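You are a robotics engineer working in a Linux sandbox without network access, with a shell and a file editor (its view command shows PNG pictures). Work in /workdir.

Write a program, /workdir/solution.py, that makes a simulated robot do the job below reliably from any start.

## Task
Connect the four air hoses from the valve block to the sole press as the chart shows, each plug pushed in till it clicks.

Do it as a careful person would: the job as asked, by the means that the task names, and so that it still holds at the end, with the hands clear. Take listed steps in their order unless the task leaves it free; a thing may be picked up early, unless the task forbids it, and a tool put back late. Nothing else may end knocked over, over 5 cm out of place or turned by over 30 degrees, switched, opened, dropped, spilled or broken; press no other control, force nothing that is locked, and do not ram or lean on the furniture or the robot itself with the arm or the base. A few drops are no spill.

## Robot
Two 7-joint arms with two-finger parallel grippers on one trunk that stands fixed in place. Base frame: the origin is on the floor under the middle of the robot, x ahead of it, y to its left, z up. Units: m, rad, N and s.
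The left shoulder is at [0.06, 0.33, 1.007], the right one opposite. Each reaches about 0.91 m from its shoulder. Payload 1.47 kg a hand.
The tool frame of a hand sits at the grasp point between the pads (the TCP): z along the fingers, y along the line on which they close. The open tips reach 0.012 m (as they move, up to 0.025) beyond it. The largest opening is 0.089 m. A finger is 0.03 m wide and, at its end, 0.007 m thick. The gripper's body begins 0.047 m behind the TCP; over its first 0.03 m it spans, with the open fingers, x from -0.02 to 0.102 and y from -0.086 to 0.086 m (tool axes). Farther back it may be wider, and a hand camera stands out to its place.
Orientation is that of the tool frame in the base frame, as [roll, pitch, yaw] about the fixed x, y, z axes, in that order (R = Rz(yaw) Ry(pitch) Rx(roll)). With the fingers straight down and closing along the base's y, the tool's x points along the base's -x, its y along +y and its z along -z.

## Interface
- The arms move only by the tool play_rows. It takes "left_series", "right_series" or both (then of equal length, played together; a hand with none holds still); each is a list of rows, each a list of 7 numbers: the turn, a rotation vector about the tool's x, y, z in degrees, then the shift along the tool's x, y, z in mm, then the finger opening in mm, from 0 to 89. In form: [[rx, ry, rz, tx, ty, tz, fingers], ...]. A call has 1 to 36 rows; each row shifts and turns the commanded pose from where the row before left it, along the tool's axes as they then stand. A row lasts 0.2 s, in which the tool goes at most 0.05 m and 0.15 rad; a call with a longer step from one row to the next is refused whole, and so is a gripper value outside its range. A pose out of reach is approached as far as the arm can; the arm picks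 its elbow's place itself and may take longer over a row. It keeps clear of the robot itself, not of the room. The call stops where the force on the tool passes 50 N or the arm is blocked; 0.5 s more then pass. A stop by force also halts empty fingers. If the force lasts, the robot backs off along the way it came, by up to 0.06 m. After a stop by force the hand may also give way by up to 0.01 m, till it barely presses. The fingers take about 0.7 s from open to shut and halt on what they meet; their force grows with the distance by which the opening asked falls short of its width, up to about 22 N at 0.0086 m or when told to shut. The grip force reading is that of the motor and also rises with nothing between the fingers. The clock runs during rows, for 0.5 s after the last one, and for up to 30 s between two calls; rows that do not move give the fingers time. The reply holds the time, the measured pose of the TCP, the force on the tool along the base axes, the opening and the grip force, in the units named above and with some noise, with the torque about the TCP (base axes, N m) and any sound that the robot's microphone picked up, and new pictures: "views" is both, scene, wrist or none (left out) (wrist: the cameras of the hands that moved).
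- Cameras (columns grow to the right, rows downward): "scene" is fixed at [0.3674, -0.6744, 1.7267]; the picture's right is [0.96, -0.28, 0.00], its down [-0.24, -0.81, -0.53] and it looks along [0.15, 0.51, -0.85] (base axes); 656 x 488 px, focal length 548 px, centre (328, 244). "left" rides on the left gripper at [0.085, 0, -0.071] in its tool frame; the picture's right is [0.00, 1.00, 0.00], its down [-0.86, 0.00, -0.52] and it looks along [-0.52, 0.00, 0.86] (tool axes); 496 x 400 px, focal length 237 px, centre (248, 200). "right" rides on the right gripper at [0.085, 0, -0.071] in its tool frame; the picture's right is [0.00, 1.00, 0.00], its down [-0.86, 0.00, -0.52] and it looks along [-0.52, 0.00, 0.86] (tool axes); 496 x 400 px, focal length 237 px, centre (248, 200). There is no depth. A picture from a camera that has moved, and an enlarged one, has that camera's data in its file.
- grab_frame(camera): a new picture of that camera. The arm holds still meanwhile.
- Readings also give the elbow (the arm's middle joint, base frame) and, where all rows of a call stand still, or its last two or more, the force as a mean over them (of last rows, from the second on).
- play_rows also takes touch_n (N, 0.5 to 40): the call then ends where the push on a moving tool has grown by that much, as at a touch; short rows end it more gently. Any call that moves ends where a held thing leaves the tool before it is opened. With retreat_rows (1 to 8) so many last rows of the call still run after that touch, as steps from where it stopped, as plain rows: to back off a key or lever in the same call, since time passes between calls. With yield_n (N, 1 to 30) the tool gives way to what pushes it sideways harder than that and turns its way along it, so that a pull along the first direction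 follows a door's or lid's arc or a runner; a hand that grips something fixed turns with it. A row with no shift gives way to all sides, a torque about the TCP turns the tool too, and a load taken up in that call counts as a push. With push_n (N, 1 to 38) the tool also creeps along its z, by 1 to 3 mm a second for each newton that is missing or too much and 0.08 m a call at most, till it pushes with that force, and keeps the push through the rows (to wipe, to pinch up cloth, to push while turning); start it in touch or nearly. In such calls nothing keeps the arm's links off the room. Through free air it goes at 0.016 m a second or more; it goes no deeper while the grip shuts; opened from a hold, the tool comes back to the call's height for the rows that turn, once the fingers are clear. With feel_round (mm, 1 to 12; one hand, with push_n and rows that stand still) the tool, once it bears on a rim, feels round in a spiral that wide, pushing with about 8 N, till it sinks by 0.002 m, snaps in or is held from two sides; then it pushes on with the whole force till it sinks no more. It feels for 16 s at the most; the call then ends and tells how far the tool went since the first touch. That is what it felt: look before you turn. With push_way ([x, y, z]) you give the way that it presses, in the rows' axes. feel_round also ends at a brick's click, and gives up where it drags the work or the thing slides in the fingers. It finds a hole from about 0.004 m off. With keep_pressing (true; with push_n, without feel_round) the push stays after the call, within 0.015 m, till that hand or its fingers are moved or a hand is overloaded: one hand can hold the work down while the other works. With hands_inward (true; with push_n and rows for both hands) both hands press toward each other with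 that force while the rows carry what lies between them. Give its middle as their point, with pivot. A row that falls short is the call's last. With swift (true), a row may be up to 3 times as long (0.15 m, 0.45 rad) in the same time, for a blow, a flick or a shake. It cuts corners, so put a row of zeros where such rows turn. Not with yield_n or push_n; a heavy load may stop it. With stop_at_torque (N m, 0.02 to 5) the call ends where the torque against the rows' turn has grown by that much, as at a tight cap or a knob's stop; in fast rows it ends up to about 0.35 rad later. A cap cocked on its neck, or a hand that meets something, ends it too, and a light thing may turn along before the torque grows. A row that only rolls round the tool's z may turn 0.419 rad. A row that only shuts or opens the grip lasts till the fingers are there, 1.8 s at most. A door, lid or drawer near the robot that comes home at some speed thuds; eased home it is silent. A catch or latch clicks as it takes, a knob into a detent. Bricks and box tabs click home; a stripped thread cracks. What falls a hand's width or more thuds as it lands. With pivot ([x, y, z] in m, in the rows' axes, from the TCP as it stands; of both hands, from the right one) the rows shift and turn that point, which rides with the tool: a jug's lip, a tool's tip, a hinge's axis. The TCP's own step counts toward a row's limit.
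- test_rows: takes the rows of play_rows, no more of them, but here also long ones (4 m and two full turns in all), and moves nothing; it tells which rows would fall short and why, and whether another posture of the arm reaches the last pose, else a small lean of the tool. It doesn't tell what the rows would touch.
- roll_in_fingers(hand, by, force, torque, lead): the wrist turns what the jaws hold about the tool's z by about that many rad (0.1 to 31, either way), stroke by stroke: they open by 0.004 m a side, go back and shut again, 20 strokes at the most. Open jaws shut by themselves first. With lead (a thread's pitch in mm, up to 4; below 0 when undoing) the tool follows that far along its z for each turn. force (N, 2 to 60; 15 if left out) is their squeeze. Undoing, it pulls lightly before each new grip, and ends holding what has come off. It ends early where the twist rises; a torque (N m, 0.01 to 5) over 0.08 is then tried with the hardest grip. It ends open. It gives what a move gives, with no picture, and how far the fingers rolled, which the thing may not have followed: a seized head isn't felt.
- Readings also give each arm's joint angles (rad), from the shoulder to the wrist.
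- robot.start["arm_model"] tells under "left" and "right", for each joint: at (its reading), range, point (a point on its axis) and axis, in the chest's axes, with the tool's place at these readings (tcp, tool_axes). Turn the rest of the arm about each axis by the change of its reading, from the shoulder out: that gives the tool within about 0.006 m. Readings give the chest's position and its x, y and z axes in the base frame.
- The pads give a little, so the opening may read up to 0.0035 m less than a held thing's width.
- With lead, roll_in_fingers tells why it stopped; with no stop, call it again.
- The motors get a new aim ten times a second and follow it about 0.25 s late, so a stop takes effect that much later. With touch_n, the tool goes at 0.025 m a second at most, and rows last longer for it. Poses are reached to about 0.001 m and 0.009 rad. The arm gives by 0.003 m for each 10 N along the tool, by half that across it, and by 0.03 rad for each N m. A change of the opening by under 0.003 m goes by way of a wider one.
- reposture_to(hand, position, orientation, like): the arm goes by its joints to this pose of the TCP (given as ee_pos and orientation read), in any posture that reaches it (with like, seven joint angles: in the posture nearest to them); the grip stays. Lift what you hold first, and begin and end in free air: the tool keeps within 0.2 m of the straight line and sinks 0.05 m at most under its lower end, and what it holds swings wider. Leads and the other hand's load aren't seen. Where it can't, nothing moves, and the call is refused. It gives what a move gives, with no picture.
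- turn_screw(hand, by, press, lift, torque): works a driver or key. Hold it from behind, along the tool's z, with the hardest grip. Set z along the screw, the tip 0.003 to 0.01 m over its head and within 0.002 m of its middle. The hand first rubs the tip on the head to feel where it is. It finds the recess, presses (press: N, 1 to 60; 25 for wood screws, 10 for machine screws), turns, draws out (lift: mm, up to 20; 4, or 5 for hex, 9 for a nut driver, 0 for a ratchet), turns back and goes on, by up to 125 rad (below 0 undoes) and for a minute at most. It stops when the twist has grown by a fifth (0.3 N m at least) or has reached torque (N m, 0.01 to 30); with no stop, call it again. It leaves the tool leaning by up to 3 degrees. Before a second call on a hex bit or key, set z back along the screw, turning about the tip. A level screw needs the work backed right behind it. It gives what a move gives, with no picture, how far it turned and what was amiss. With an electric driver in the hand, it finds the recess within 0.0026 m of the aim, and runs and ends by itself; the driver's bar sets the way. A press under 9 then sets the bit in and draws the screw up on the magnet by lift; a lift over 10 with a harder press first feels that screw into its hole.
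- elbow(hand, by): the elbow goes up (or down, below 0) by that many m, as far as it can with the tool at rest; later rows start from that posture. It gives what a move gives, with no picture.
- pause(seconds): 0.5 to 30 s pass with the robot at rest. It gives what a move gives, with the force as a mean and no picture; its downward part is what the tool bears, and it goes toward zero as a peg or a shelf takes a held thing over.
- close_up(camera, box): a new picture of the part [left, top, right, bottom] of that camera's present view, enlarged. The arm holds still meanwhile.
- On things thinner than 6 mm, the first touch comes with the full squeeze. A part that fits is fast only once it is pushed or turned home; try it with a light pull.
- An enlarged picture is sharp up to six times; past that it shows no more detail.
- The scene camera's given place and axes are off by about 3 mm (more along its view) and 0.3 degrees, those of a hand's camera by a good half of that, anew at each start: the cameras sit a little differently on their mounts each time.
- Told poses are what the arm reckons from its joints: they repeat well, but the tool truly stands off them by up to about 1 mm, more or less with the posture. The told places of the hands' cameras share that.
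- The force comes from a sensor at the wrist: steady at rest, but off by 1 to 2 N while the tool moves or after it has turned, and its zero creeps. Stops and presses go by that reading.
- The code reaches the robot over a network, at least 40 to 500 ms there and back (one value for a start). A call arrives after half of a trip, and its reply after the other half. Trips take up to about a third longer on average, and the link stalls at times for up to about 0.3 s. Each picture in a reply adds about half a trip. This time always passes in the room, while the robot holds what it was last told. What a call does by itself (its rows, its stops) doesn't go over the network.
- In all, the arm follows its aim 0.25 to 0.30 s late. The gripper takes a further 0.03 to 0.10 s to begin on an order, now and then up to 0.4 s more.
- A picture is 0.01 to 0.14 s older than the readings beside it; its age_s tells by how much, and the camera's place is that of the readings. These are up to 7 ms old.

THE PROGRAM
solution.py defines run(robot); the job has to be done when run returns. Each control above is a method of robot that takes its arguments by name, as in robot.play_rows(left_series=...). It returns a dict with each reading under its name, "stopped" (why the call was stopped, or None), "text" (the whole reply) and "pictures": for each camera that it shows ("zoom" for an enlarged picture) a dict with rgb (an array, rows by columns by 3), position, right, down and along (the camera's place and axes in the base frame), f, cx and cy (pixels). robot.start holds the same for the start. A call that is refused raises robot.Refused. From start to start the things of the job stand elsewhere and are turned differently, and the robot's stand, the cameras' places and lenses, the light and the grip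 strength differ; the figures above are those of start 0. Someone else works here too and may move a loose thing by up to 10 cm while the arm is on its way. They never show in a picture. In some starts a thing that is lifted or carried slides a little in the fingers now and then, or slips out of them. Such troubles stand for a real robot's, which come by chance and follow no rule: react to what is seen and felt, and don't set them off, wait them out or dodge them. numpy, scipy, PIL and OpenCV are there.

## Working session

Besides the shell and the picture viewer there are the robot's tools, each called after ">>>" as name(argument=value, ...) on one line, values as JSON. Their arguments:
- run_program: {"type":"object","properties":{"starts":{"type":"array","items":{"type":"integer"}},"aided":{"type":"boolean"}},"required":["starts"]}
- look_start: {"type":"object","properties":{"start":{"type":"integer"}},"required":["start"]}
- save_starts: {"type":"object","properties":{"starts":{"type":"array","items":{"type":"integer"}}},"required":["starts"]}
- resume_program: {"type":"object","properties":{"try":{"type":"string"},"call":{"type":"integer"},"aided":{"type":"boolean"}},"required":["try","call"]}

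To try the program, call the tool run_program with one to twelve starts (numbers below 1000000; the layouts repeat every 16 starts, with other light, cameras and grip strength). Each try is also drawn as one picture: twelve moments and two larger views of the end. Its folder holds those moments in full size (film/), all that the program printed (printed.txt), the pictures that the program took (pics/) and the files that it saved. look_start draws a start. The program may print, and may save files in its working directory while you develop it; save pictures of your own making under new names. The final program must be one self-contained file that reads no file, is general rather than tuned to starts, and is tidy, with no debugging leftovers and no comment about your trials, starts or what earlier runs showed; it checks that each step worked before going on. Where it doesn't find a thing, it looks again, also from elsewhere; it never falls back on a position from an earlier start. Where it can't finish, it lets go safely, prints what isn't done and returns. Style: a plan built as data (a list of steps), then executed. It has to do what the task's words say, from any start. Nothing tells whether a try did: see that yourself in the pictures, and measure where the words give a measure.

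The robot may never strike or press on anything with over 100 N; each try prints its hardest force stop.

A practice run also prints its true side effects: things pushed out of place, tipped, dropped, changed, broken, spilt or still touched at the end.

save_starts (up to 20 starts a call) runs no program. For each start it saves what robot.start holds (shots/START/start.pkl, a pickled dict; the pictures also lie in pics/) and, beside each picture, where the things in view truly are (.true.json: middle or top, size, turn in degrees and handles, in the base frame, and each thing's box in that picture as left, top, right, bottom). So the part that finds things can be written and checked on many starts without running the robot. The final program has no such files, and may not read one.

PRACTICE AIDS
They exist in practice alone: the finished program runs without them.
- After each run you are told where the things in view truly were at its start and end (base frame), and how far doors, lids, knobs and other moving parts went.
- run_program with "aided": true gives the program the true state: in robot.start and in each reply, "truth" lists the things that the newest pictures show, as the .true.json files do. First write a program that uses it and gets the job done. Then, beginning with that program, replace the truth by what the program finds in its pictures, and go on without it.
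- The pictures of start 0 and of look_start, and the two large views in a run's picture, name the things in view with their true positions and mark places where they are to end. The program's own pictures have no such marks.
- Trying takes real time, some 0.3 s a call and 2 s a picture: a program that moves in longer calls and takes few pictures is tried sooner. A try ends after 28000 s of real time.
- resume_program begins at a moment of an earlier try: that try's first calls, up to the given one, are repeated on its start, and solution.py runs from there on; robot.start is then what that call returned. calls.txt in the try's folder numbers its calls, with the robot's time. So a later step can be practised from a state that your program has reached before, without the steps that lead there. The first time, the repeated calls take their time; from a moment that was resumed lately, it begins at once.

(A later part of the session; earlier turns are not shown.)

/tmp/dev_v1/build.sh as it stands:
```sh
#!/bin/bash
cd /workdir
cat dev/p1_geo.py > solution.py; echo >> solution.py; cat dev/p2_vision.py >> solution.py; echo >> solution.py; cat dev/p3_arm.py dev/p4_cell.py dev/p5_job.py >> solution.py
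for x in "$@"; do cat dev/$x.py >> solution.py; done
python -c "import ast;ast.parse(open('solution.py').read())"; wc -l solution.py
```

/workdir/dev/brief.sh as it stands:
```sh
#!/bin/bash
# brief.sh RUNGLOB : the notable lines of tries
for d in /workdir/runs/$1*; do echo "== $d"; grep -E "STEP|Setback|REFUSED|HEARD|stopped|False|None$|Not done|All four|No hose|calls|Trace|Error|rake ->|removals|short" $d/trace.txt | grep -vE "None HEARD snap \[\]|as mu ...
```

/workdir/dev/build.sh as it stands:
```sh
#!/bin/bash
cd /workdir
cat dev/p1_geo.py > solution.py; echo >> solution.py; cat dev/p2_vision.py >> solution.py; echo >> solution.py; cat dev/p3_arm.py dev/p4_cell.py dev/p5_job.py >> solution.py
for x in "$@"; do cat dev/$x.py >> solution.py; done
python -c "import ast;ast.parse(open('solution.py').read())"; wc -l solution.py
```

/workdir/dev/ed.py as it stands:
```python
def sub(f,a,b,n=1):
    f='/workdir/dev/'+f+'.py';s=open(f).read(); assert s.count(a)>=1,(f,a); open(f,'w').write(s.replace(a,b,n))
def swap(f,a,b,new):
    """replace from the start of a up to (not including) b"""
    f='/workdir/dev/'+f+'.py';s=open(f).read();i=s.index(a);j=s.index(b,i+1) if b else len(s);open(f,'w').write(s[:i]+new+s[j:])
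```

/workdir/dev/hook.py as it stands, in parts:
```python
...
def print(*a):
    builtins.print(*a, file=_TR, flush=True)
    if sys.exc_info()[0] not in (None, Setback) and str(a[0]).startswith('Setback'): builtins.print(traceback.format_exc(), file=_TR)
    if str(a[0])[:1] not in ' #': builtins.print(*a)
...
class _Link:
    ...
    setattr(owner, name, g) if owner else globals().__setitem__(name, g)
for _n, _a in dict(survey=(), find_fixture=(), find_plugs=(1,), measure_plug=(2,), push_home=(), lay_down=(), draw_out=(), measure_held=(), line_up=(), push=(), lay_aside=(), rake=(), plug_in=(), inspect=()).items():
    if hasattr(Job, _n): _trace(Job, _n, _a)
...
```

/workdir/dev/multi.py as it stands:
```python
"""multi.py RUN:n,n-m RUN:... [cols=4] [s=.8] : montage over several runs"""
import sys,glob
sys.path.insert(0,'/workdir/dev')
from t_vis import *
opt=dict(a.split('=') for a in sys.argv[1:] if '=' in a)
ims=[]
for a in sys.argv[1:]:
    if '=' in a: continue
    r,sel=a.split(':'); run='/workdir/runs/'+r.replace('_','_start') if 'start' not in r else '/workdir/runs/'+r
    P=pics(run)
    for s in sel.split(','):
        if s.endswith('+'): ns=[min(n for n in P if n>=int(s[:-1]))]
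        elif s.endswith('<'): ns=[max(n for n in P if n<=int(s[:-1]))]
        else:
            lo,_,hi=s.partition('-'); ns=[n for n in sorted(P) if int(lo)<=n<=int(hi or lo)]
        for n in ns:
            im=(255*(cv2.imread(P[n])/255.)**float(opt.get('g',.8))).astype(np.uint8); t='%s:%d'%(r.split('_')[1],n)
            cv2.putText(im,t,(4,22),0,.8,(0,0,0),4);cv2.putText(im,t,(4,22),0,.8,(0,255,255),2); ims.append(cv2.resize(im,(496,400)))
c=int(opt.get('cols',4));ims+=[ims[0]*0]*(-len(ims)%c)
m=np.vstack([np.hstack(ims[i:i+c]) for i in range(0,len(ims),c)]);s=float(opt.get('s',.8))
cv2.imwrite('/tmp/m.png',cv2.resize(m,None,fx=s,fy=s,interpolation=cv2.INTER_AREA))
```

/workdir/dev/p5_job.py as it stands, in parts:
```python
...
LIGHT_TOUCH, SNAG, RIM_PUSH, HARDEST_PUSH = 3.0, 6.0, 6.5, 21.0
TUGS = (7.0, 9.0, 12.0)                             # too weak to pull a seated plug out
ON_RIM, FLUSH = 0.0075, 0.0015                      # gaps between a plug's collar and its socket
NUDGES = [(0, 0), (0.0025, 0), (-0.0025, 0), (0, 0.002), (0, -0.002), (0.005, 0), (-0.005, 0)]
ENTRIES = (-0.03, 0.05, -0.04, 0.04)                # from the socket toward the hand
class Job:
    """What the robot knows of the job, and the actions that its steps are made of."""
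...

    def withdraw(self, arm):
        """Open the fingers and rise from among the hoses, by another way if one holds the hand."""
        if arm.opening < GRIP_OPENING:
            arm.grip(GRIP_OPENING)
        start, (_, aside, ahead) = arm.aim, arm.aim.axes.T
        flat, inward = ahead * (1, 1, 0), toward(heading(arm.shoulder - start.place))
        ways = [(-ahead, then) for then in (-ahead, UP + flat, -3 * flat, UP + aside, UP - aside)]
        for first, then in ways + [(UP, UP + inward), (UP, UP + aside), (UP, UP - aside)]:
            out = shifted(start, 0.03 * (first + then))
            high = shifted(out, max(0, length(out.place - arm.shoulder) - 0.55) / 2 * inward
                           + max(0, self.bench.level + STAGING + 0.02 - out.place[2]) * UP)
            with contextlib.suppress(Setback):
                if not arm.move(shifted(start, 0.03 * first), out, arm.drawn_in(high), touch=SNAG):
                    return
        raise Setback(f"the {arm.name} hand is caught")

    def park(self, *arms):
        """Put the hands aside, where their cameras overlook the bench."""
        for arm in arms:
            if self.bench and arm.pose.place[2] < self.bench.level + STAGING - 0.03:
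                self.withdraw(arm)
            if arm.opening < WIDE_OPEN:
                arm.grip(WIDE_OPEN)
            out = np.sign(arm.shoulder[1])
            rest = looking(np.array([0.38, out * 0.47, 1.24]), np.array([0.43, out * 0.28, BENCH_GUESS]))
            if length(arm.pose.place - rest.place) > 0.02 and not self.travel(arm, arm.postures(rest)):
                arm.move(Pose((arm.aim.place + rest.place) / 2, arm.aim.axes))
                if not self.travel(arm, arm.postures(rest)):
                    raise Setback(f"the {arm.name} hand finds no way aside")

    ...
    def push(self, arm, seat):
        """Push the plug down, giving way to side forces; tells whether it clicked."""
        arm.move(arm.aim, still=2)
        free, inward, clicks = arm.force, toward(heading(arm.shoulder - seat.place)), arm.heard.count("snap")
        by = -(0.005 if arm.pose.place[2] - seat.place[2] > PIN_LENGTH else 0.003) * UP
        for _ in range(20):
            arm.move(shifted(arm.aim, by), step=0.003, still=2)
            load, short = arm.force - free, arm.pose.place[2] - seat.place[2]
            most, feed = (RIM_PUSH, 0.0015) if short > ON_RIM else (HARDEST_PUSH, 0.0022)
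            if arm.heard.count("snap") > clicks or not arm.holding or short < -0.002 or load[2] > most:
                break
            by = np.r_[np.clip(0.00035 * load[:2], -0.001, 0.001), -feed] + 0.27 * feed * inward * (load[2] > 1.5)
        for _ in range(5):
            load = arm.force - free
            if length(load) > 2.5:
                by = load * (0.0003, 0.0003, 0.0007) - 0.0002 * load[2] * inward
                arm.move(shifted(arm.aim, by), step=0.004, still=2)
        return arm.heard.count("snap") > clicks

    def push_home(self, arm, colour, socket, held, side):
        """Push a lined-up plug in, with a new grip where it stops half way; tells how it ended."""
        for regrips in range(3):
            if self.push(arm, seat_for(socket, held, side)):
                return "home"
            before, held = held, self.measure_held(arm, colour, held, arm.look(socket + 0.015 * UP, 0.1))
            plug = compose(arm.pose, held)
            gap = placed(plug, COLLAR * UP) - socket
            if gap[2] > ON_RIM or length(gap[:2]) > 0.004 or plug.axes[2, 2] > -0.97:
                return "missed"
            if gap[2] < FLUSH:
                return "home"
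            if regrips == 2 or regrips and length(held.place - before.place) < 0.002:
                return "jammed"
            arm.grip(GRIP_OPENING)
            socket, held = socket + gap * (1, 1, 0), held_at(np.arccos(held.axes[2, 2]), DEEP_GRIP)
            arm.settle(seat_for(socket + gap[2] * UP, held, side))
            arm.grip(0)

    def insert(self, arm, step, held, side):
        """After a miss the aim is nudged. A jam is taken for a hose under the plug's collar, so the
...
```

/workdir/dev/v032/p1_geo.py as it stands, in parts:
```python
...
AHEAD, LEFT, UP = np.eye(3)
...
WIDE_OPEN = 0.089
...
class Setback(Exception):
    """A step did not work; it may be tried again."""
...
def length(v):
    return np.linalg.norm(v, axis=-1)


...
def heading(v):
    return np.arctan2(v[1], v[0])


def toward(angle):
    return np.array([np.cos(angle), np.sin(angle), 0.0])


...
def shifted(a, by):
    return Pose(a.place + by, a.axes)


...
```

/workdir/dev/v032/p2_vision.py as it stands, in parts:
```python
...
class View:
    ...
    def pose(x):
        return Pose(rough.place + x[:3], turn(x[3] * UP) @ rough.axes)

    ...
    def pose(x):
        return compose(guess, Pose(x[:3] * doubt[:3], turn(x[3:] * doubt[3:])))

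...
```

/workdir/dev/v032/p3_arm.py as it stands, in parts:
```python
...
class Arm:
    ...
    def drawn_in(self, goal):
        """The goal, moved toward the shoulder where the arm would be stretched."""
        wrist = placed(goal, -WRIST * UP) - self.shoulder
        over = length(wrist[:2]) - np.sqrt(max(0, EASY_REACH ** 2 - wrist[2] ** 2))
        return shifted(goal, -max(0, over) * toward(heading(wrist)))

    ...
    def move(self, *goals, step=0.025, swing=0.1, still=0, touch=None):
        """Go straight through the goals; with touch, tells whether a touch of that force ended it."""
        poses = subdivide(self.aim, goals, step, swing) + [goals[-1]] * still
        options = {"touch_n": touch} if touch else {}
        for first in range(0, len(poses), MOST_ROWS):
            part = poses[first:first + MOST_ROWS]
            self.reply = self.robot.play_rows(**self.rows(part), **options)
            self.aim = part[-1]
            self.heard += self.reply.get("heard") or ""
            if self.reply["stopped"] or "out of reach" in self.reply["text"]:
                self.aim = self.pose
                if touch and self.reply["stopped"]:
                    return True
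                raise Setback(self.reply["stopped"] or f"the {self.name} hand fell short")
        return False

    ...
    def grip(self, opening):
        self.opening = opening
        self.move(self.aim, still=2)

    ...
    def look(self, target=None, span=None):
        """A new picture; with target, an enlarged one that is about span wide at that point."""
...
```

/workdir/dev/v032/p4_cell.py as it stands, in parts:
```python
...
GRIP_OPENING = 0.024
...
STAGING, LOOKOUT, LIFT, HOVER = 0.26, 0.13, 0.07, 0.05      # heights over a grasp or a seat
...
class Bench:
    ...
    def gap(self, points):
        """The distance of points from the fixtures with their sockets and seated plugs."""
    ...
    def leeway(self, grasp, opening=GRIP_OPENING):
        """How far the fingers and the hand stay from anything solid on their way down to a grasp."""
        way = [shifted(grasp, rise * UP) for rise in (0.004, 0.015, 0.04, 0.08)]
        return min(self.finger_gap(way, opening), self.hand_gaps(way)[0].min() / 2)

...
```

View /tmp/m.png

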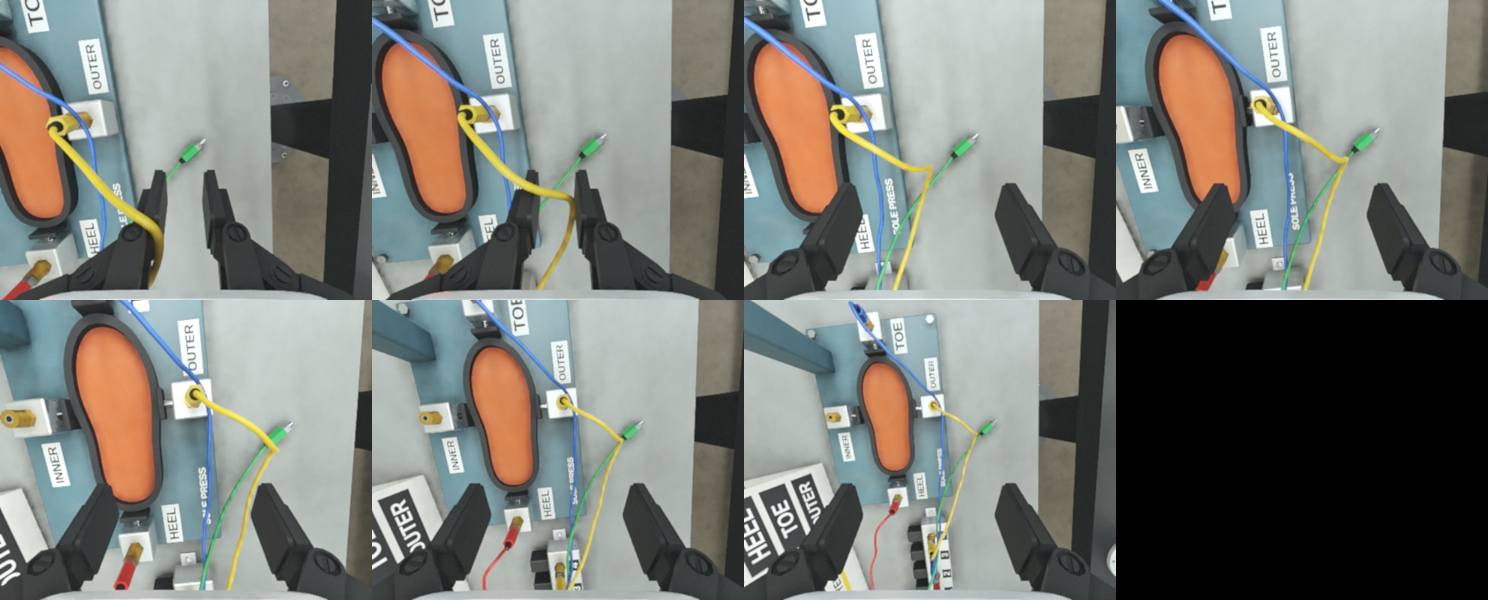

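```bash
cd /workdir; python - <<'E'
import sys
sys.path.insert(0,'dev')
from ed import *
swap('p5_job','    def withdraw(self, arm):','    def park(self','''    def is_low(self, arm):
        return self.bench is not None and arm.pose.place[2] < self.bench.level + STAGING - 0.03

    def rise(self, arm, *poses):
        """Go through the poses and on upward; tells whether the hand got clear of the hoses."""
        reach = poses[-1].place - arm.shoulder
        high = shifted(poses[-1], max(0, self.bench.level + STAGING + 0.02 - poses[-1].place[2]) * UP
                       - max(0, length(reach) - 0.55) / 2 * toward(heading(reach)))
        try:
            return not arm.move(*poses, arm.drawn_in(high), touch=SNAG)
        except Setback:
            return not self.is_low(arm)

    def unhook(self, arm, pull):
        """Give way to a hose that hangs on a finger and let it drop; tells whether the hand got clear."""
        slack = shifted(arm.aim, 0.05 * toward(heading(pull)))
        if self.bench.leeway(slack, WIDE_OPEN) < 0.005 or arm.move(slack, touch=SNAG):
            return False
        arm.grip(WIDE_OPEN)
        return self.rise(arm, slack)

    def withdraw(self, arm):
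        """Open the fingers and rise from among the hoses, by another way if one holds the hand."""
        if arm.opening < GRIP_OPENING:
            arm.grip(GRIP_OPENING)
        start, (_, aside, ahead), opening, free = arm.aim, arm.aim.axes.T, arm.opening, arm.force
        flat, inward = ahead * (1, 1, 0), toward(heading(arm.shoulder - start.place))
        ways = [(-ahead, then) for then in (-ahead, UP + flat, -3 * flat, UP + aside, UP - aside)]
        for count, (first, then) in enumerate(ways + [(UP, UP + inward), (UP, UP + aside), (UP, UP - aside)]):
            with contextlib.suppress(Setback):
                if count:
                    arm.opening = opening
                    arm.move(shifted(start, 0.03 * first), touch=SNAG)
                if (self.rise(arm, shifted(start, 0.03 * first), shifted(start, 0.03 * (first + then)))
                        or count % 2 and self.unhook(arm, arm.force - free)):
                    return
        raise Setback(f"the {arm.name} hand is caught")

''')
sub('p5_job','''            if self.bench and arm.pose.place[2] < self.bench.level + STAGING - 0.03:
''','''            if self.is_low(arm):
''')
E
cat > dev/e9.py <<'E'

def _exp(job):
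    arm = min(job.arms, key=lambda a: a.pose.place[2]); arm.opening = GRIP_OPENING
    _Link.detail = True
    job.withdraw(arm); arm.look()
Job.execute = lambda job, steps: _exp(job)
E
sed -i "s/rake=(), plug_in=()/rake=(), unhook=(), plug_in=()/" dev/hook.py
bash dev/build.sh hook res e9
```

```text
1732 solution.py
```

>>> resume_program(try="032_start34", call=419)

```text
start 34: the program ran to its end; ended at 874 s after 7 calls; force stops 0; side effects: none; picture: runs/036_start34/film.png
truly, at the start (base frame, m): green air hose middle [0.374, 0.172, 0.744]; green hose plug middle [0.416, 0.435, 0.747], turned -149.0 degrees; green hose plug middle [0.33, -0.09, 0.747], turned 24.0 degrees; red air hose middle [0.466, 0.222, 0.743]; red hose plug middle [0.464, 0.42, 0.747], turned -142.0 degrees; red hose plug middle [0.469, 0.025, 0.747], turned -120.0 degrees; blue air hose middle [0.379, -0.053, 0.743]; blue hose plug middle [0.407, 0.241, 0.748], turned -105.0 degrees; blue hose plug middle [0.371, -0.351, 0.747], turned -170.0 degrees; yellow air hose middle [0.414, -0.218, 0.743]; yellow hose plug middle [0.403, -0.011, 0.747], turned -134.0 degrees; yellow hose plug middle [0.424, -0.426, 0.747], turned -147.0 degrees
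truly, at the end (base frame, m): green air hose middle [0.527, 0.162, 0.834]; green hose plug middle [0.554, 0.34, 0.81], turned -163.0 degrees; green hose plug middle [0.406, -0.035, 0.747], turned -54.0 degrees; red air hose middle [0.613, 0.197, 0.871]; red hose plug middle [0.553, 0.29, 0.811], turned -39.0 degrees; red hose plug middle [0.611, 0.083, 0.827], turned -160.0 degrees; blue air hose middle [0.543, -0.008, 0.835]; blue hose plug middle [0.554, 0.239, 0.811], turned -50.0 degrees; blue hose plug middle [0.613, -0.232, 0.827], turned -135.0 degrees; yellow air hose middle [0.498, 0.038, 0.844]; yellow hose plug middle [0.554, 0.189, 0.811], turned -25.0 degrees; yellow hose plug middle [0.52, -0.09, 0.828], turned -95.0 degrees
left None
calls 7 clock 873.8 real 26
```

```bash
cd /workdir; d=$(ls -d runs/* | tail -1); echo $d; cut -c1-150 $d/trace.txt; for r in 46 32 47 35; do bash dev/brief.sh 032_start$r 150 40; done
```

```text
runs/036_start34
   #1 play_rows stopped in row 6 (left hand): the force on the tool changed by as much as was asked; the commanded pose now lies on the row's line, as
      aim-pose [0. 0. 0.] pos [ 0.4207 -0.0091  0.8868] F [ 2.6 -1.6 -1.9] w 0.0247 1.5
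      aim-pose [ 1.5 -0.5 -0.1] pos [ 0.4163 -0.018   0.8279] F [0.3 0.2 0.1] w 0.0244 0.5
   #3 play_rows stopped in row 5 (left hand): the force on the tool changed by as much as was asked; the commanded pose now lies on the row's line, as
      aim-pose [0. 0. 0.] pos [ 0.4168 -0.0272  0.8866] F [ 3.   0.7 -2.9] w 0.0247 1.4
      aim-pose [ 2.   1.3 -0.4] pos [ 0.4648 -0.0278  0.887 ] F [-0.2  0.2  0.1] w 0.0244 0.3
      aim-pose [ 2.1  1.3 -0.6] pos [ 0.4647 -0.0278  0.8872] F [ 0.02 -0.09  0.06] w 0.0889 0.0
      aim-pose [ 2.8  1.3 -1.2] pos [ 0.4624 -0.0264  1.0228] F [ 0.3  0.3 -0.4] w 0.0889 0.1
  #6 t=874 unhook -> True
left None
calls 7 clock 873.8 real 26
== /workdir/runs/032_start46
#29 ('yellow','OUTER', #64 ('yellow','4', #65 ('yellow','4', 
  #72 t=111 removals -> [R(right c-0.9 l-88 s0), R(left c-0.9 l-88 s0), R(left c-0.9 l88 s0), R(right c-0.9 l88 s0)]
  #85 t=144 lay_down -> None
#89 ('yellow','4', #128 ('blue','TOE', #165 ('blue','3', #166 ('blue','3', 
  #173 t=319 removals -> [R(right c-1.1 l-88 s0), R(right c-1.1 l88 s0), R(left c-1.1 l88 s0), R(left c-1.1 l-88 s0)]
  #185 t=351 lay_down -> None
#189 ('blue','3', #228 ('red','2', #268 ('red','HEEL', 
  #290 t=588 lay_down -> None
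Setback: the red hose is caught.
#294 ('red','HEEL', #331 ('green','1', #367 ('green','INNER', 
All four hoses are connected.
calls 415 clock 852.5 real 938
== /workdir/runs/032_start32
#30 ('yellow','OUTER', #67 ('yellow','4', #74 ('yellow','4', #120 ('blue','3', #154 ('blue','TOE', #190 ('red','2', #226 ('red','HEEL', #227 ('red','HEEL', 
  #234 t=365 removals -> [R(right c-0.3 l88 s0), R(right c-0.3 l-88 s0), R(left c-0.3 l88 s0), R(right c-0.2 l-70 s0)]
  #246 t=394 lay_down -> None
#250 ('red','HEEL', 
  #294 t=483 push -> False
  #314 t=506 push -> False
  #339 t=543 push -> False
  #360 t=568 push -> False
  #379 t=590 push -> False
#404 ('green','1', #442 ('green','INNER', 
All four hoses are connected.
calls 486 clock 791.9 real 952
== /workdir/runs/032_start47
  #8 t=12 mount_offset -> None
#34 ('yellow','OUTER', #70 ('yellow','4', 
Setback: another hose lies against the yellow plug.
#79 ('yellow','4', 
Setback: another hose lies against the yellow plug.
#91 ('yellow','4', 
  #98 t=160 removals -> [R(left c-1.1 l-88 s0), R(left c-1.1 l88 s0), R(right c-1.1 l-88 s0), R(right c-1.1 l88 s0)]
  #111 t=191 lay_down -> None
#115 ('yellow','4', #155 ('blue','TOE', #192 ('blue','3', #227 ('red','2', #264 ('red','HEEL', #302 ('green','1', #338 ('green','INNER', 
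All four hoses are connected.
calls 385 clock 743.5 real 792
== /workdir/runs/032_start35
#27 ('yellow','OUTER', #64 ('yellow','4', #65 ('yellow','4', 
  #72 t=101 removals -> [R(left c-0.8 l-88 s0), R(left c-0.8 l88 s0), R(left c-0.7 l-70 s0), R(left c-0.6 l-50 s0)]
  #85 t=129 lay_down -> None
#89 ('yellow','4', 
  #96 t=150 removals -> [R(left c-1.1 l88 s0), R(left c-1.1 l-88 s0), R(left c-0.8 l-70 s0), R(left c-0.8 l70 s0)]
  #109 t=184 lay_down -> None
#113 ('yellow','4', #152 ('blue','3', #188 ('blue','TOE', #225 ('red','2', #262 ('red','HEEL', #298 ('green','1', #336 ('green','INNER', #338 ('green','INNER', 
All four hoses are connected.
calls 389 clock 717.4 real 844
```

```bash
cd /workdir; awk '/^#57 /,/^#124/' runs/032_start58/trace.txt | cut -c1-170 | grep -v supports| tail -48; grep -n "truly, at the end" runs/032_start58/printed.txt | head -2; python dev/multi.py 032_58:80-123 cols=4 s=.9
```

```text
  #68 t=120 measure_plug yellow -> P([ 0.5108 -0.4632  0.7482] z=[-0.162 -0.987  0.019] room 1.000)
  #70 t=123 measure_plug yellow -> P([ 0.5109 -0.4634  0.748 ] z=[-0.164 -0.986  0.003] room 1.000)
   #73 play_rows stopped in row 15 (right hand): the force on the tool changed by as much as was asked; the commanded pose now lies on the row's line, as far along as the
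   #75 grip right 0 [ 0.5122 -0.459   0.7695] w 0.016 28.0 q [ 0.15  0.5  -0.14  2.1  -0.91  0.96  2.46]
  #76 t=132 measure_held -> P([-0.0121  0.0001  0.0187] z=[ 0.703 -0.01   0.711])
  #80 t=148 measure_held -> P([-0.0133 -0.0005  0.0192] z=[ 0.716 -0.011  0.698])
     socket [ 0.6207 -0.241   0.8132] 0.71
  #82 t=151 measure_held -> P([-0.0134 -0.0003  0.0187] z=[ 0.71  -0.012  0.704])
     socket [ 0.6206 -0.2408  0.813 ] 0.58
  #82 t=151 line_up -> [[ 0.6206 -0.2408  0.813 ], P([-0.0134 -0.0003  0.0187] z=[ 0.71  -0.012  0.704])]
      aim-pose [-1.   0.8 -1.2] pos [ 0.6057 -0.2585  0.8479] F [ 0.28 -0.52  0.06] w 0.016 27.7
      aim-pose [-0.9  0.2 -1.9] pos [ 0.6056 -0.2579  0.8436] F [-0.88 -0.35  1.92] w 0.016 28.0
      aim-pose [-1.8  0.5 -2.4] pos [ 0.6057 -0.2582  0.8426] F [-0.74 -0.23  3.34] w 0.016 27.8
      aim-pose [-2.4  0.4 -3.7] pos [ 0.6054 -0.2581  0.8417] F [ 0.71 -0.05  5.11] w 0.016 27.8
      aim-pose [-2.7  0.5 -5.2] pos [ 0.6053 -0.2581  0.841 ] F [ 1.72 -0.11  6.01] w 0.016 27.6
      aim-pose [-2.8  0.8 -6.4] pos [ 0.6053 -0.2583  0.84  ] F [ 0.71 -0.28  8.44] w 0.016 27.9
      aim-pose [-3.1  0.7 -8. ] pos [ 0.6051 -0.2582  0.8394] F [-0.92 -0.28 11.57] w 0.016 27.4
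      aim-pose [-4.2  0.8 -9.6] pos [ 0.6052 -0.2583  0.8388] F [-0.32 -0.56 13.25] w 0.016 28.5
      aim-pose [ -4.5   1.2 -11.3] pos [ 0.6047 -0.2588  0.8383] F [-0.18  0.08 15.97] w 0.016 28.3
      aim-pose [ -5.2   1.7 -12.1] pos [ 0.6047 -0.2592  0.8369] F [-1.46 -0.79 18.01] w 0.016 28.0
      aim-pose [ -5.3   1.8 -12.6] pos [ 0.6036 -0.2595  0.8352] F [-0.21 -0.65 18.7 ] w 0.016 28.1
      aim-pose [ -6.    1.9 -13.5] pos [ 0.6035 -0.2597  0.8339] F [-0.46 -1.12 19.46] w 0.0156 28.4
      aim-pose [ -6.4   1.9 -15.2] pos [ 0.6031 -0.26    0.8334] F [ 0.57 -0.8  21.2 ] w 0.0156 28.1
      aim-pose [-2.7  2.1 -1.4] pos [ 0.6036 -0.2597  0.8344] F [ 4.2  -0.35  0.9 ] w 0.0156 27.9
      aim-pose [-1.4  2.2 -1.1] pos [ 0.6037 -0.2597  0.8347] F [ 1.69 -1.88  0.86] w 0.0156 27.5
  #100 t=178 push -> False
  #101 t=178 measure_held -> P([-0.0158  0.0001  0.0155] z=[ 0.625 -0.01   0.781])
   #102 grip right 0.024 [ 0.6034 -0.2584  0.8349] w 0.0245 0.1 q [-0.15  0.31  0.16  2.21  1.45  0.54  1.  ]
   #106 grip right 0 [ 0.6071 -0.2556  0.8422] w 0.0156 27.6 q [-0.08  0.29  0.14  2.19  1.21  0.47  1.24]
      aim-pose [-0.5  0.4 -1. ] pos [ 0.6071 -0.2556  0.8422] F [-0.81  0.53  0.71] w 0.0156 27.9
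      aim-pose [-0.8  0.4 -4. ] pos [ 0.6074 -0.2556  0.8422] F [-4.49  0.49  5.95] w 0.0156 27.8
      aim-pose [-2.2  0.2 -6.1] pos [ 0.6072 -0.2555  0.8421] F [-1.77  0.4   7.63] w 0.0156 27.7
      aim-pose [-2.9  0.2 -8.2] pos [ 0.607  -0.2556  0.842 ] F [-0.26  1.23  9.63] w 0.0156 28.2
      aim-pose [ -3.2   0.4 -10.3] pos [ 0.6069 -0.2556  0.8419] F [-1.83  1.21 13.04] w 0.0156 28.4
      aim-pose [ -4.2   0.6 -12.3] pos [ 0.6069 -0.2557  0.8417] F [-2.68  0.78 16.49] w 0.0156 27.8
      aim-pose [ -5.3   0.5 -14.3] pos [ 0.6068 -0.2556  0.8415] F [-1.88  0.51 17.55] w 0.0156 27.5
      aim-pose [ -5.8   0.9 -14.3] pos [ 0.6063 -0.2561  0.8393] F [-0.69  0.8  18.47] w 0.0148 27.8
      aim-pose [ -6.3   1.3 -15.8] pos [ 0.6063 -0.2564  0.8386] F [-2.17  0.01 21.31] w 0.0139 27.9
      aim-pose [ -7.2   1.2 -17.9] pos [ 0.6061 -0.2566  0.8385] F [-0.8   0.56 22.89] w 0.0139 28.3
      aim-pose [-3.4  1.5 -3.7] pos [ 0.6067 -0.2563  0.8398] F [2.47 0.74 3.18] w 0.0139 28.2
      aim-pose [-2.   1.6 -2. ] pos [ 0.6068 -0.2563  0.8399] F [2.35 0.02 2.23] w 0.0139 27.7
      aim-pose [-0.9  1.5 -1.1] pos [ 0.607  -0.2563  0.84  ] F [ 0.1  -1.36  1.72] w 0.0139 28.4
  #119 t=205 push -> False
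  #120 t=205 measure_held -> P([-0.0106  0.      0.0175] z=[0.625 0.    0.781])
  #120 t=205 push_home -> home
  #120 t=205 plug_in -> True
   #121 grip right 0.024 [ 0.6067 -0.2557  0.84  ] w 0.024 0.1 q [-0.08  0.3   0.14  2.19  1.22  0.47  1.24]
#124 t=222 STEP ('yellow', '4', 'OUTER')
```

View /tmp/m.png

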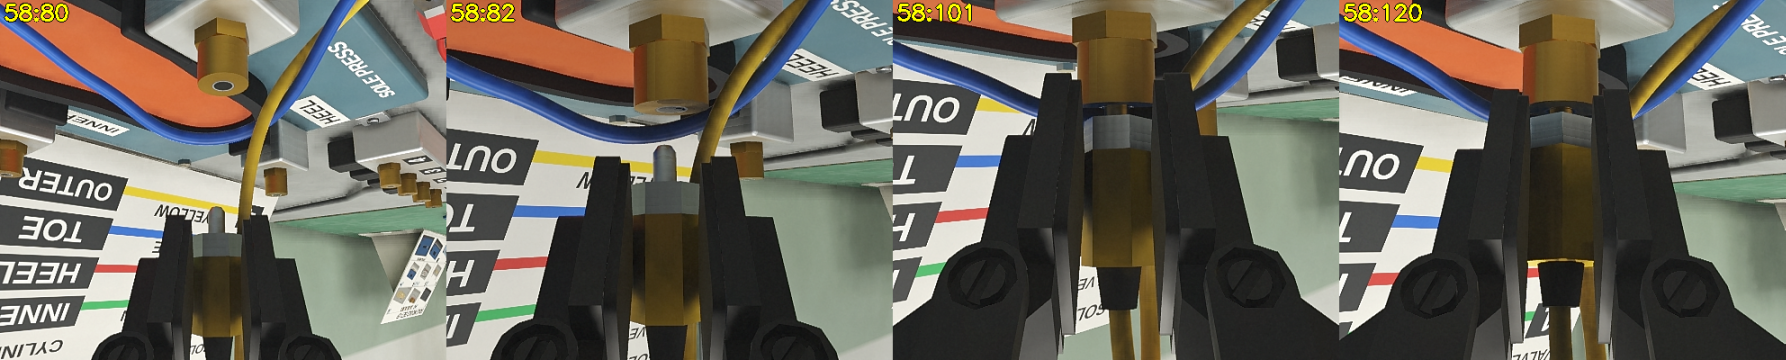

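```bash
cd /workdir; sed -n 20,32p dev/p1_geo.py; awk '/^#57 /,/^#124/' runs/032_start58/trace.txt | grep supports | tail -2; awk '/^#250 /,/^#404/' runs/032_start32/trace.txt | grep -v supports| sed 's/aim-pose \[[^]]*\]//' | cut -c1-130 | tail -125 | awk '!/ pos /{print; next} {n++; if(n%2)print}'; python dev/multi.py 032_32:274-402 cols=5 s=.7
```

```text
AHEAD, LEFT, UP = np.eye(3)
BENCH_GUESS = 0.74          # a standard bench; its real height is measured

# A plug, along its own z from the middle of the coloured hexagon toward the pin.
BODY, COLLAR, TIP, BOOT = 0.0115, 0.0185, 0.0285, -0.0195
FLAT, CORNER, PIN = 0.007, 0.00808, 0.0027      # radii
HOSE_RADIUS = 0.0023
SOCKET_RADIUS, RING_RADIUS, SOCKET_HEIGHT = 0.0089, 0.004, 0.021

# The two fixtures in their own axes (x away from the worker, z up from the bench): the top of
# each socket, and their solid parts as boxes (x from, x to, y from, y to, height). The press's
# last two boxes keep the hands away from what stands behind it.
VALVE_BLOCK = dict(
     supports [0.8, 0.73, 0.78, 0.42, 0.54, 0.46, 0.27, 0.27, 0.2, 0.13, 0.22, 0.11, 0.1, 0.12, 0.14, 0.14, 0.15, 0.12, 0.78, 0.74, 0.73, 0.18, 0.14, 0.18, 0.46, 0.61, 0.79]
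     supports [0.62, 0.59, 0.47, 0.39, 0.36, 0.52, 0.66, 0.59, 0.56, 0.16, 0.11, 0.11, 0.04, 0.08, 0.08, 0.2, 0.18, 0.18, 0.37, 0.1, 0.07, 0.23, 0.08, 0.1, 0.42, 0.52, 0.6]
       pos [ 0.6904 -0.0288  0.8457] F [-0.22 -0.02 -0.1 ] w 0.016 27.8
       pos [ 0.6906 -0.0283  0.8412] F [-1.76  0.85  3.61] w 0.016 28.2
       pos [ 0.6903 -0.0281  0.8407] F [ 1.3  -0.55  4.76] w 0.016 28.1
       pos [ 0.6901 -0.0284  0.8394] F [-1.32 -0.02  9.07] w 0.016 28.0
       pos [ 0.6899 -0.0282  0.8386] F [ 1.15 -0.37 12.  ] w 0.016 27.4
       pos [ 0.6901 -0.0282  0.8376] F [-1.27  0.75 16.84] w 0.016 27.4
       pos [ 0.6891 -0.0286  0.8366] F [-1.01  0.21 20.5 ] w 0.016 27.8
       pos [ 0.6875 -0.0293  0.832 ] F [-1.   -0.94 20.61] w 0.016 28.1
       pos [ 0.6878 -0.0296  0.8315] F [ 0.85 -1.73  5.12] w 0.016 28.0
       pos [ 0.6879 -0.0295  0.8317] F [-0.4  -1.6   2.35] w 0.016 27.5
  #294 t=483 push -> False
  #295 t=483 measure_held -> P([-0.0172  0.0005  0.0139] z=[ 0.661 -0.015  0.75 ])
   #296 grip left 0.024 [ 0.6891 -0.0296  0.8328] w 0.0236 0.0 q [ 0.96  0.94 -0.42  1.31 -0.65  0.78 -1.42]
   #300 grip left 0 [ 0.692  -0.0272  0.8405] w 0.016 28.0 q [ 0.89  0.9  -0.34  1.29 -0.58  0.8  -1.53]
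       pos [ 0.692  -0.0272  0.8405] F [ 0.31 -0.46  0.36] w 0.016 27.8
       pos [ 0.6917 -0.0272  0.8404] F [ 1.18 -0.26  5.1 ] w 0.016 28.0
       pos [ 0.6915 -0.0271  0.8403] F [ 0.63 -0.81  9.3 ] w 0.016 27.6
       pos [ 0.6913 -0.0272  0.8402] F [-0.35 -0.41 14.94] w 0.016 28.4
       pos [ 0.691  -0.0273  0.8394] F [-0.57 -0.34 17.76] w 0.016 27.9
       pos [ 0.6906 -0.0272  0.8392] F [ 0.67  0.2  22.03] w 0.016 28.3
       pos [ 0.6917 -0.0273  0.8406] F [ 1.58 -1.59  2.53] w 0.016 27.9
  #314 t=506 push -> False
  #315 t=506 measure_held -> P([-0.011   0.      0.0173] z=[0.661 0.    0.75 ])
  #315 t=506 push_home -> jammed
  #318 t=510 measure_held -> P([-0.0119  0.0002  0.0174] z=[ 0.651 -0.003  0.759])
     socket [ 0.7096 -0.0171  0.8132] 0.89
  #320 t=520 measure_held -> P([-0.0112  0.0004  0.0164] z=[ 0.619 -0.003  0.786])
     socket [ 0.7099 -0.017   0.8131] 0.8
  #320 t=520 line_up -> [[ 0.7099 -0.017   0.8131], P([-0.0112  0.0004  0.0164] z=[ 0.619 -0.003  0.786])]
       pos [ 0.6943 -0.0277  0.8488] F [-0.08  0.21 -0.27] w 0.016 27.7
       pos [ 0.6936 -0.027   0.8449] F [-1.48  1.07  3.44] w 0.016 27.8
       pos [ 0.6932 -0.0269  0.8435] F [0.44 0.53 5.65] w 0.016 28.0
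       pos [ 0.6933 -0.0268  0.8426] F [ 0.   -0.02  8.98] w 0.016 27.7
       pos [ 0.6928 -0.0266  0.8417] F [ 0.51 -0.33 13.  ] w 0.016 27.9
       pos [ 0.6926 -0.0266  0.8414] F [-0.51  0.37 17.52] w 0.016 27.5
       pos [ 0.6924 -0.0266  0.8412] F [-1.4   1.06 21.67] w 0.016 27.8
       pos [ 0.6933 -0.0267  0.8417] F [ 1.16 -0.25  2.55] w 0.016 28.0
  #339 t=543 push -> False
  #340 t=543 measure_held -> P([-0.011   0.0008  0.0161] z=[0.626 0.001 0.779])
   #341 grip left 0.024 [ 0.6935 -0.0269  0.8417] w 0.0236 0.1 q [ 0.85  0.9  -0.3   1.25 -0.53  0.83 -1.61]
   #344 grip left 0 [ 0.6923 -0.0272  0.8427] w 0.016 27.9 q [ 0.86  0.9  -0.31  1.25 -0.54  0.83 -1.59]
       pos [ 0.6923 -0.0272  0.8427] F [ 0.14 -0.17  0.  ] w 0.016 28.0
       pos [ 0.692  -0.0271  0.8426] F [ 0.14 -0.49  4.94] w 0.016 27.9
       pos [ 0.6917 -0.0272  0.8424] F [ 0.4  -0.09  8.88] w 0.016 27.5
       pos [ 0.6915 -0.0272  0.8424] F [-0.05 -0.8  12.83] w 0.016 27.9
       pos [ 0.6916 -0.0274  0.8419] F [-0.45  0.11 17.71] w 0.016 28.2
       pos [ 0.6922 -0.0271  0.8399] F [ 0.55  0.59 19.94] w 0.0156 28.2
       pos [ 0.6923 -0.0264  0.8384] F [ 1.9  -0.65 22.7 ] w 0.0156 28.5
       pos [ 0.6936 -0.0268  0.8388] F [-0.04 -0.05  3.25] w 0.0156 27.8
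  #360 t=568 push -> False
  #361 t=568 measure_held -> P([-0.0137  0.0006  0.0159] z=[ 0.702 -0.006  0.712])
   #362 grip left 0.024 [ 0.6925 -0.0261  0.8394] w 0.024 0.0 q [ 0.86  0.9  -0.31  1.27 -0.55  0.82 -1.57]
   #366 grip left 0 [ 0.6928 -0.0274  0.84  ] w 0.0156 27.6 q [ 0.92  0.92 -0.37  1.29 -0.63  0.8  -1.48]
       pos [ 0.6928 -0.0274  0.84  ] F [ 0.68 -1.26  1.23] w 0.0156 27.4
       pos [ 0.6925 -0.0273  0.8398] F [ 0.38 -0.45  7.38] w 0.0156 27.7
       pos [ 0.6924 -0.0271  0.8395] F [-0.02 -1.02 11.68] w 0.0156 27.8
       pos [ 0.6921 -0.0269  0.8393] F [ 0.09 -1.12 15.57] w 0.0156 27.7
       pos [ 0.692  -0.0268  0.839 ] F [ 1.5  -1.38 19.68] w 0.0152 27.4
       pos [ 0.6923 -0.0263  0.8383] F [ 1.95 -1.09 22.78] w 0.0152 27.7
       pos [ 0.6931 -0.0266  0.8385] F [ 1.53 -0.88  2.91] w 0.0152 27.5
  #379 t=590 push -> False
  #380 t=590 measure_held -> P([-0.0127  0.0004  0.0178] z=[ 0.777 -0.012  0.629])
  #380 t=590 push_home -> jammed
  #383 t=595 measure_held -> P([-0.0105  0.0004  0.0183] z=[ 0.814 -0.007  0.581])
     socket [ 0.7092 -0.017   0.8124] 0.91
  #385 t=606 measure_held -> P([-0.0128  0.0003  0.0195] z=[0.766 0.003 0.642])
     socket [ 0.7099 -0.0168  0.812 ] 0.4
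  #385 t=606 line_up -> [[ 0.7099 -0.0168  0.812 ], P([-0.0128  0.0003  0.0195] z=[0.766 0.003 0.642])]
       pos [ 0.6897 -0.029   0.8419] F [-1.61  0.66  2.58] w 0.014 28.8
       pos [ 0.6894 -0.0289  0.841 ] F [-0.13  0.35  3.96] w 0.014 28.0
       pos [ 0.6892 -0.0285  0.8398] F [ 0.46 -0.77  6.6 ] w 0.014 27.9
       pos [ 0.6891 -0.0288  0.8385] F [ 0.52 -0.99 10.29] w 0.014 28.4
   #398 play_rows None HEARD snap []
       pos [ 0.6893 -0.0287  0.8341] F [ 3.58 -2.3   9.34] w 0.014 27.9
       pos [ 0.6898 -0.0289  0.8343] F [ 0.68 -0.1   0.66] w 0.014 27.9
  #400 t=623 push -> True
  #400 t=623 push_home -> home
  #400 t=623 plug_in -> True
   #401 grip left 0.024 [ 0.6898 -0.029   0.8346] w 0.024 0.2 q [ 0.99  0.94 -0.44  1.32 -0.72  0.78 -1.36]
#404 t=639 STEP ('green', '1', 'INNER')
```

View /tmp/m.png

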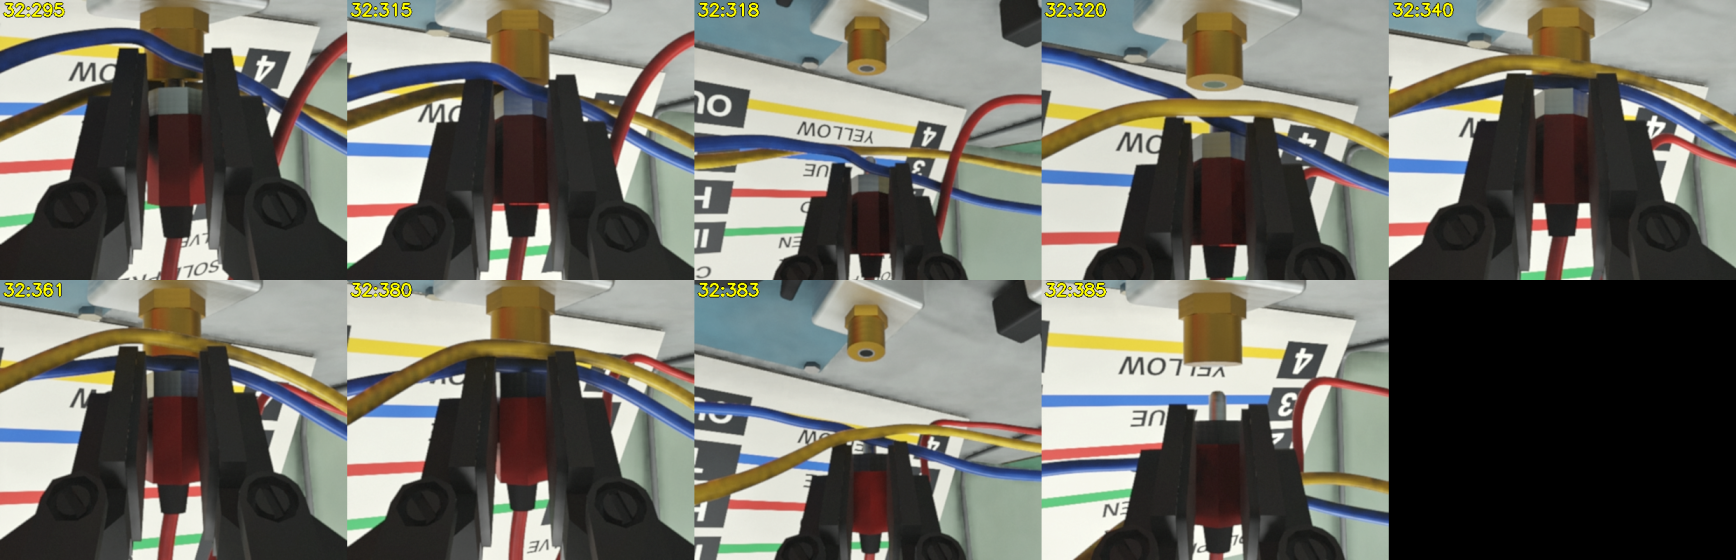

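```bash
cd /workdir; python - <<'E'
import glob,re
for f in sorted(glob.glob('runs/0*/trace.txt')):
    last=None
    for l in open(f):
        if ' push -> ' in l: last=l.split()[-1]
        if 'push_home -> home' in l and last=='False': print(f,l)
E
cat > dev/e9.py <<'E'

def _exp(job):
    arm = min(job.arms, key=lambda a: a.pose.place[2]); arm.opening = 0
    _Link.detail = True
    arm.move(arm.aim, still=2)
    for k in range(14):
        arm.move(shifted(arm.aim, 0.0015 * UP), still=2)
        if 'pop' in arm.heard: break
Job.execute = lambda job, steps: _exp(job)
E
python dev/mkres.py 032_start58 57 OUTER; bash dev/build.sh hook res e9
```

```text
runs/032_start58/trace.txt   #120 t=205 push_home -> home

1735 solution.py
```

>>> resume_program(try="032_start58", call=119)

```text
start 58: the program ran to its end; ended at 229 s after 15 calls; force stops 0; side effects: press yellow hose b is still touched; press yellow hose is still touched; picture: runs/037_start58/film.png
truly, at the start (base frame, m): green air hose middle [0.511, -0.036, 0.744]; green hose plug middle [0.488, 0.231, 0.747], turned 97.0 degrees; green hose plug middle [0.553, -0.3, 0.747], turned 27.0 degrees; red air hose middle [0.584, 0.066, 0.743]; red hose plug middle [0.601, 0.263, 0.747], turned -148.0 degrees; red hose plug middle [0.569, -0.131, 0.747], turned -125.0 degrees; blue air hose middle [0.531, -0.255, 0.745]; blue hose plug middle [0.47, 0.036, 0.747], turned 178.0 degrees; blue hose plug middle [0.586, -0.546, 0.747], turned 37.0 degrees; yellow air hose middle [0.53, -0.254, 0.749]; yellow hose plug middle [0.526, -0.048, 0.747], turned 179.0 degrees; yellow hose plug middle [0.557, -0.46, 0.747], turned 7.0 degrees
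truly, at the end (base frame, m): green air hose middle [0.505, -0.035, 0.745]; green hose plug middle [0.488, 0.231, 0.747], turned -130.0 degrees; green hose plug middle [0.549, -0.295, 0.747], turned -177.0 degrees; red air hose middle [0.584, 0.066, 0.743]; red hose plug middle [0.601, 0.263, 0.747], turned -148.0 degrees; red hose plug middle [0.569, -0.131, 0.747], turned -125.0 degrees; blue air hose middle [0.57, -0.204, 0.775]; blue hose plug middle [0.484, 0.043, 0.747], turned 178.0 degrees; blue hose plug middle [0.636, -0.444, 0.75], turned -5.0 degrees; yellow air hose middle [0.557, -0.186, 0.796]; yellow hose plug middle [0.53, -0.048, 0.747], turned 170.0 degrees; yellow hose plug middle [0.618, -0.242, 0.85], turned 17.0 degrees; hose chart middle [0.975, -0.005, 0.873], turned -89.0 degrees
left None
calls 15 clock 229.1 real 34
```

>>> resume_program(try="032_start58", call=155)

```text
start 58: the program ran to its end; ended at 286 s after 5 calls; force stops 0; side effects: press yellow hose a is still touched; picture: runs/038_start58/film.png
truly, at the start (base frame, m): green air hose middle [0.511, -0.036, 0.744]; green hose plug middle [0.488, 0.231, 0.747], turned 97.0 degrees; green hose plug middle [0.553, -0.3, 0.747], turned 27.0 degrees; red air hose middle [0.584, 0.066, 0.743]; red hose plug middle [0.601, 0.263, 0.747], turned -148.0 degrees; red hose plug middle [0.569, -0.131, 0.747], turned -125.0 degrees; blue air hose middle [0.531, -0.255, 0.745]; blue hose plug middle [0.47, 0.036, 0.747], turned 178.0 degrees; blue hose plug middle [0.586, -0.546, 0.747], turned 37.0 degrees; yellow air hose middle [0.53, -0.254, 0.749]; yellow hose plug middle [0.526, -0.048, 0.747], turned 179.0 degrees; yellow hose plug middle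 [0.557, -0.46, 0.747], turned 7.0 degrees
truly, at the end (base frame, m): green air hose middle [0.55, 0.024, 0.784]; green hose plug middle [0.487, 0.243, 0.747], turned 171.0 degrees; green hose plug middle [0.584, -0.162, 0.755], turned -47.0 degrees; red air hose middle [0.584, 0.066, 0.743]; red hose plug middle [0.601, 0.263, 0.747], turned -148.0 degrees; red hose plug middle [0.569, -0.131, 0.747], turned -166.0 degrees; blue air hose middle [0.596, -0.161, 0.778]; blue hose plug middle [0.463, 0.083, 0.747], turned -135.0 degrees; blue hose plug middle [0.638, -0.434, 0.751], turned 9.0 degrees; yellow air hose middle [0.632, -0.11, 0.84]; yellow hose plug middle [0.654, 0.039, 0.818], turned 111.0 degrees; yellow hose plug middle [0.619, -0.241, 0.83], turned 17.0 degrees; hose chart middle [0.975, -0.005, 0.873], turned -89.0 degrees
left None
calls 5 clock 285.7 real 6
```

```bash
cd /workdir; grep -E "#15[0-9] " runs/032_start58/trace.txt | cut -c1-80; for d in $(ls -d runs/* | tail -2); do echo $d; cut -c1-150 $d/trace.txt; done
```

```text
   #153 play_rows None HEARD snap []
  #155 t=278 push -> True
  #155 t=278 push_home -> home
  #155 t=278 plug_in -> True
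   #156 grip left 0.024 [0.6453 0.0607 0.8198] w 0.0236 0.0 q [-0.02  0.62  0.4 
#159 t=295 STEP ('blue', 'TOE', '3')
runs/037_start58
      aim-pose [ 0.  -0.1  0. ] pos [ 0.6069 -0.2564  0.84  ] F [-0.75 -2.66  0.63] w 0.0139 28.2
      aim-pose [-0.1 -0.1  1.5] pos [ 0.607  -0.2564  0.84  ] F [ 0.8  -1.44  0.21] w 0.0139 28.3
      aim-pose [-0.2 -0.2  2.9] pos [ 0.6071 -0.2563  0.8401] F [ 0.57 -1.14 -2.55] w 0.0139 28.0
      aim-pose [ 0.  -0.1  0.3] pos [ 0.6069 -0.2564  0.8442] F [-1.13 -1.43  0.41] w 0.0139 28.1
      aim-pose [ 0.  -0.2  1.7] pos [ 0.6069 -0.2563  0.8443] F [-1.5  -2.16  0.39] w 0.0139 27.9
      aim-pose [ 0.2 -0.4  0.1] pos [ 0.6067 -0.2561  0.8474] F [-0.03 -0.77 -0.44] w 0.0139 28.1
      aim-pose [ 0.1 -0.5  0.8] pos [ 0.6068 -0.256   0.8482] F [-0.13 -0.93 -0.47] w 0.0139 27.9
      aim-pose [ 0.  -0.4  0.2] pos [ 0.6069 -0.2561  0.8503] F [ 0.08 -0.66 -0.25] w 0.0139 28.0
      aim-pose [ 0.1 -0.5  1. ] pos [ 0.6068 -0.256   0.851 ] F [-0.06 -0.63 -0.1 ] w 0.0139 27.8
      aim-pose [ 0.1 -0.4  0.7] pos [ 0.6068 -0.2561  0.8528] F [ 0.04 -0.44 -0.3 ] w 0.0139 28.1
      aim-pose [ 0.1 -0.6  0.1] pos [ 0.6068 -0.2559  0.8549] F [ 0.1  -0.62 -0.37] w 0.0139 27.9
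      aim-pose [ 0.1 -0.3  0.7] pos [ 0.6068 -0.2562  0.8558] F [ 0.05 -0.35 -0.45] w 0.0139 28.0
      aim-pose [ 0.  -0.4  0.1] pos [ 0.6069 -0.2561  0.8579] F [-0.08 -0.34 -0.64] w 0.0139 28.2
      aim-pose [ 0.1 -0.2  0.7] pos [ 0.6068 -0.2563  0.8588] F [ 0.08 -0.55 -0.62] w 0.0139 27.4
      aim-pose [ 0.1 -0.4  0.3] pos [ 0.6068 -0.2561  0.8607] F [-0.16 -0.66 -0.6 ] w 0.0139 28.1
left None
calls 15 clock 229.1 real 34
runs/038_start58
      aim-pose [0. 0. 0.] pos [0.6453 0.0614 0.8192] F [ 1.11 -0.17 -2.26] w 0.016 27.9
      aim-pose [-0.2  0.1  1.4] pos [0.6455 0.0613 0.8193] F [-1.33  1.18 -4.23] w 0.016 27.7
      aim-pose [-0.2  0.3  1.8] pos [0.6455 0.0611 0.8204] F [ 0.56  0.15 -8.92] w 0.016 27.8
      aim-pose [-0.1  0.4  1.6] pos [0.6454 0.061  0.8221] F [-0.33  1.19 -8.91] w 0.016 27.5
   #5 play_rows None HEARD pop []
      aim-pose [-0.6  1.1 -1. ] pos [0.6459 0.0603 0.8262] F [-0.15 -0.41  0.63] w 0.016 28.2
left None
calls 5 clock 285.7 real 6
```

```bash
cd /workdir; python - <<'E'
import sys
sys.path.insert(0,'dev')
from ed import *
sub('p5_job','''ON_RIM, FLUSH = 0.0075, 0.0015                      # gaps between a plug's collar and its socket
''','''ON_RIM = 0.0075                                     # a wider gap under a plug's collar: the pin isn't in
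''')
sub('p5_job','''            if gap[2] < FLUSH:
                return "home"
''','')
sub('p5_job','''        free, inward, clicks = arm.force, toward(heading(arm.shoulder - seat.place)), arm.heard.count("snap")
''','''        free, inward = arm.force, toward(heading(arm.shoulder - seat.place))
''')
sub('p5_job','''            if arm.heard.count("snap") > clicks or''','''            if "snap" in arm.heard or''')
sub('p5_job','''        return arm.heard.count("snap") > clicks''','''        return "snap" in arm.heard''')
sub('p3_arm','''        self.aim = self.pose
        if self.reply["stopped"]:
            raise Setback(self.reply["stopped"])
        return True''','''        self.aim = self.pose
        self.heard += self.reply.get("heard") or ""
        if self.reply["stopped"]:
            raise Setback(self.reply["stopped"])
        return True''')
E
grep -n "FLUSH\|clicks" dev/p*.py; grep -h HEARD runs/*/trace.txt | sed 's/.*HEARD//; s/\[.*//' | sort | uniq -c; bash dev/build.sh hook
```

```text
      6  pop 
    292  snap 
      2  thud 
1716 solution.py
```

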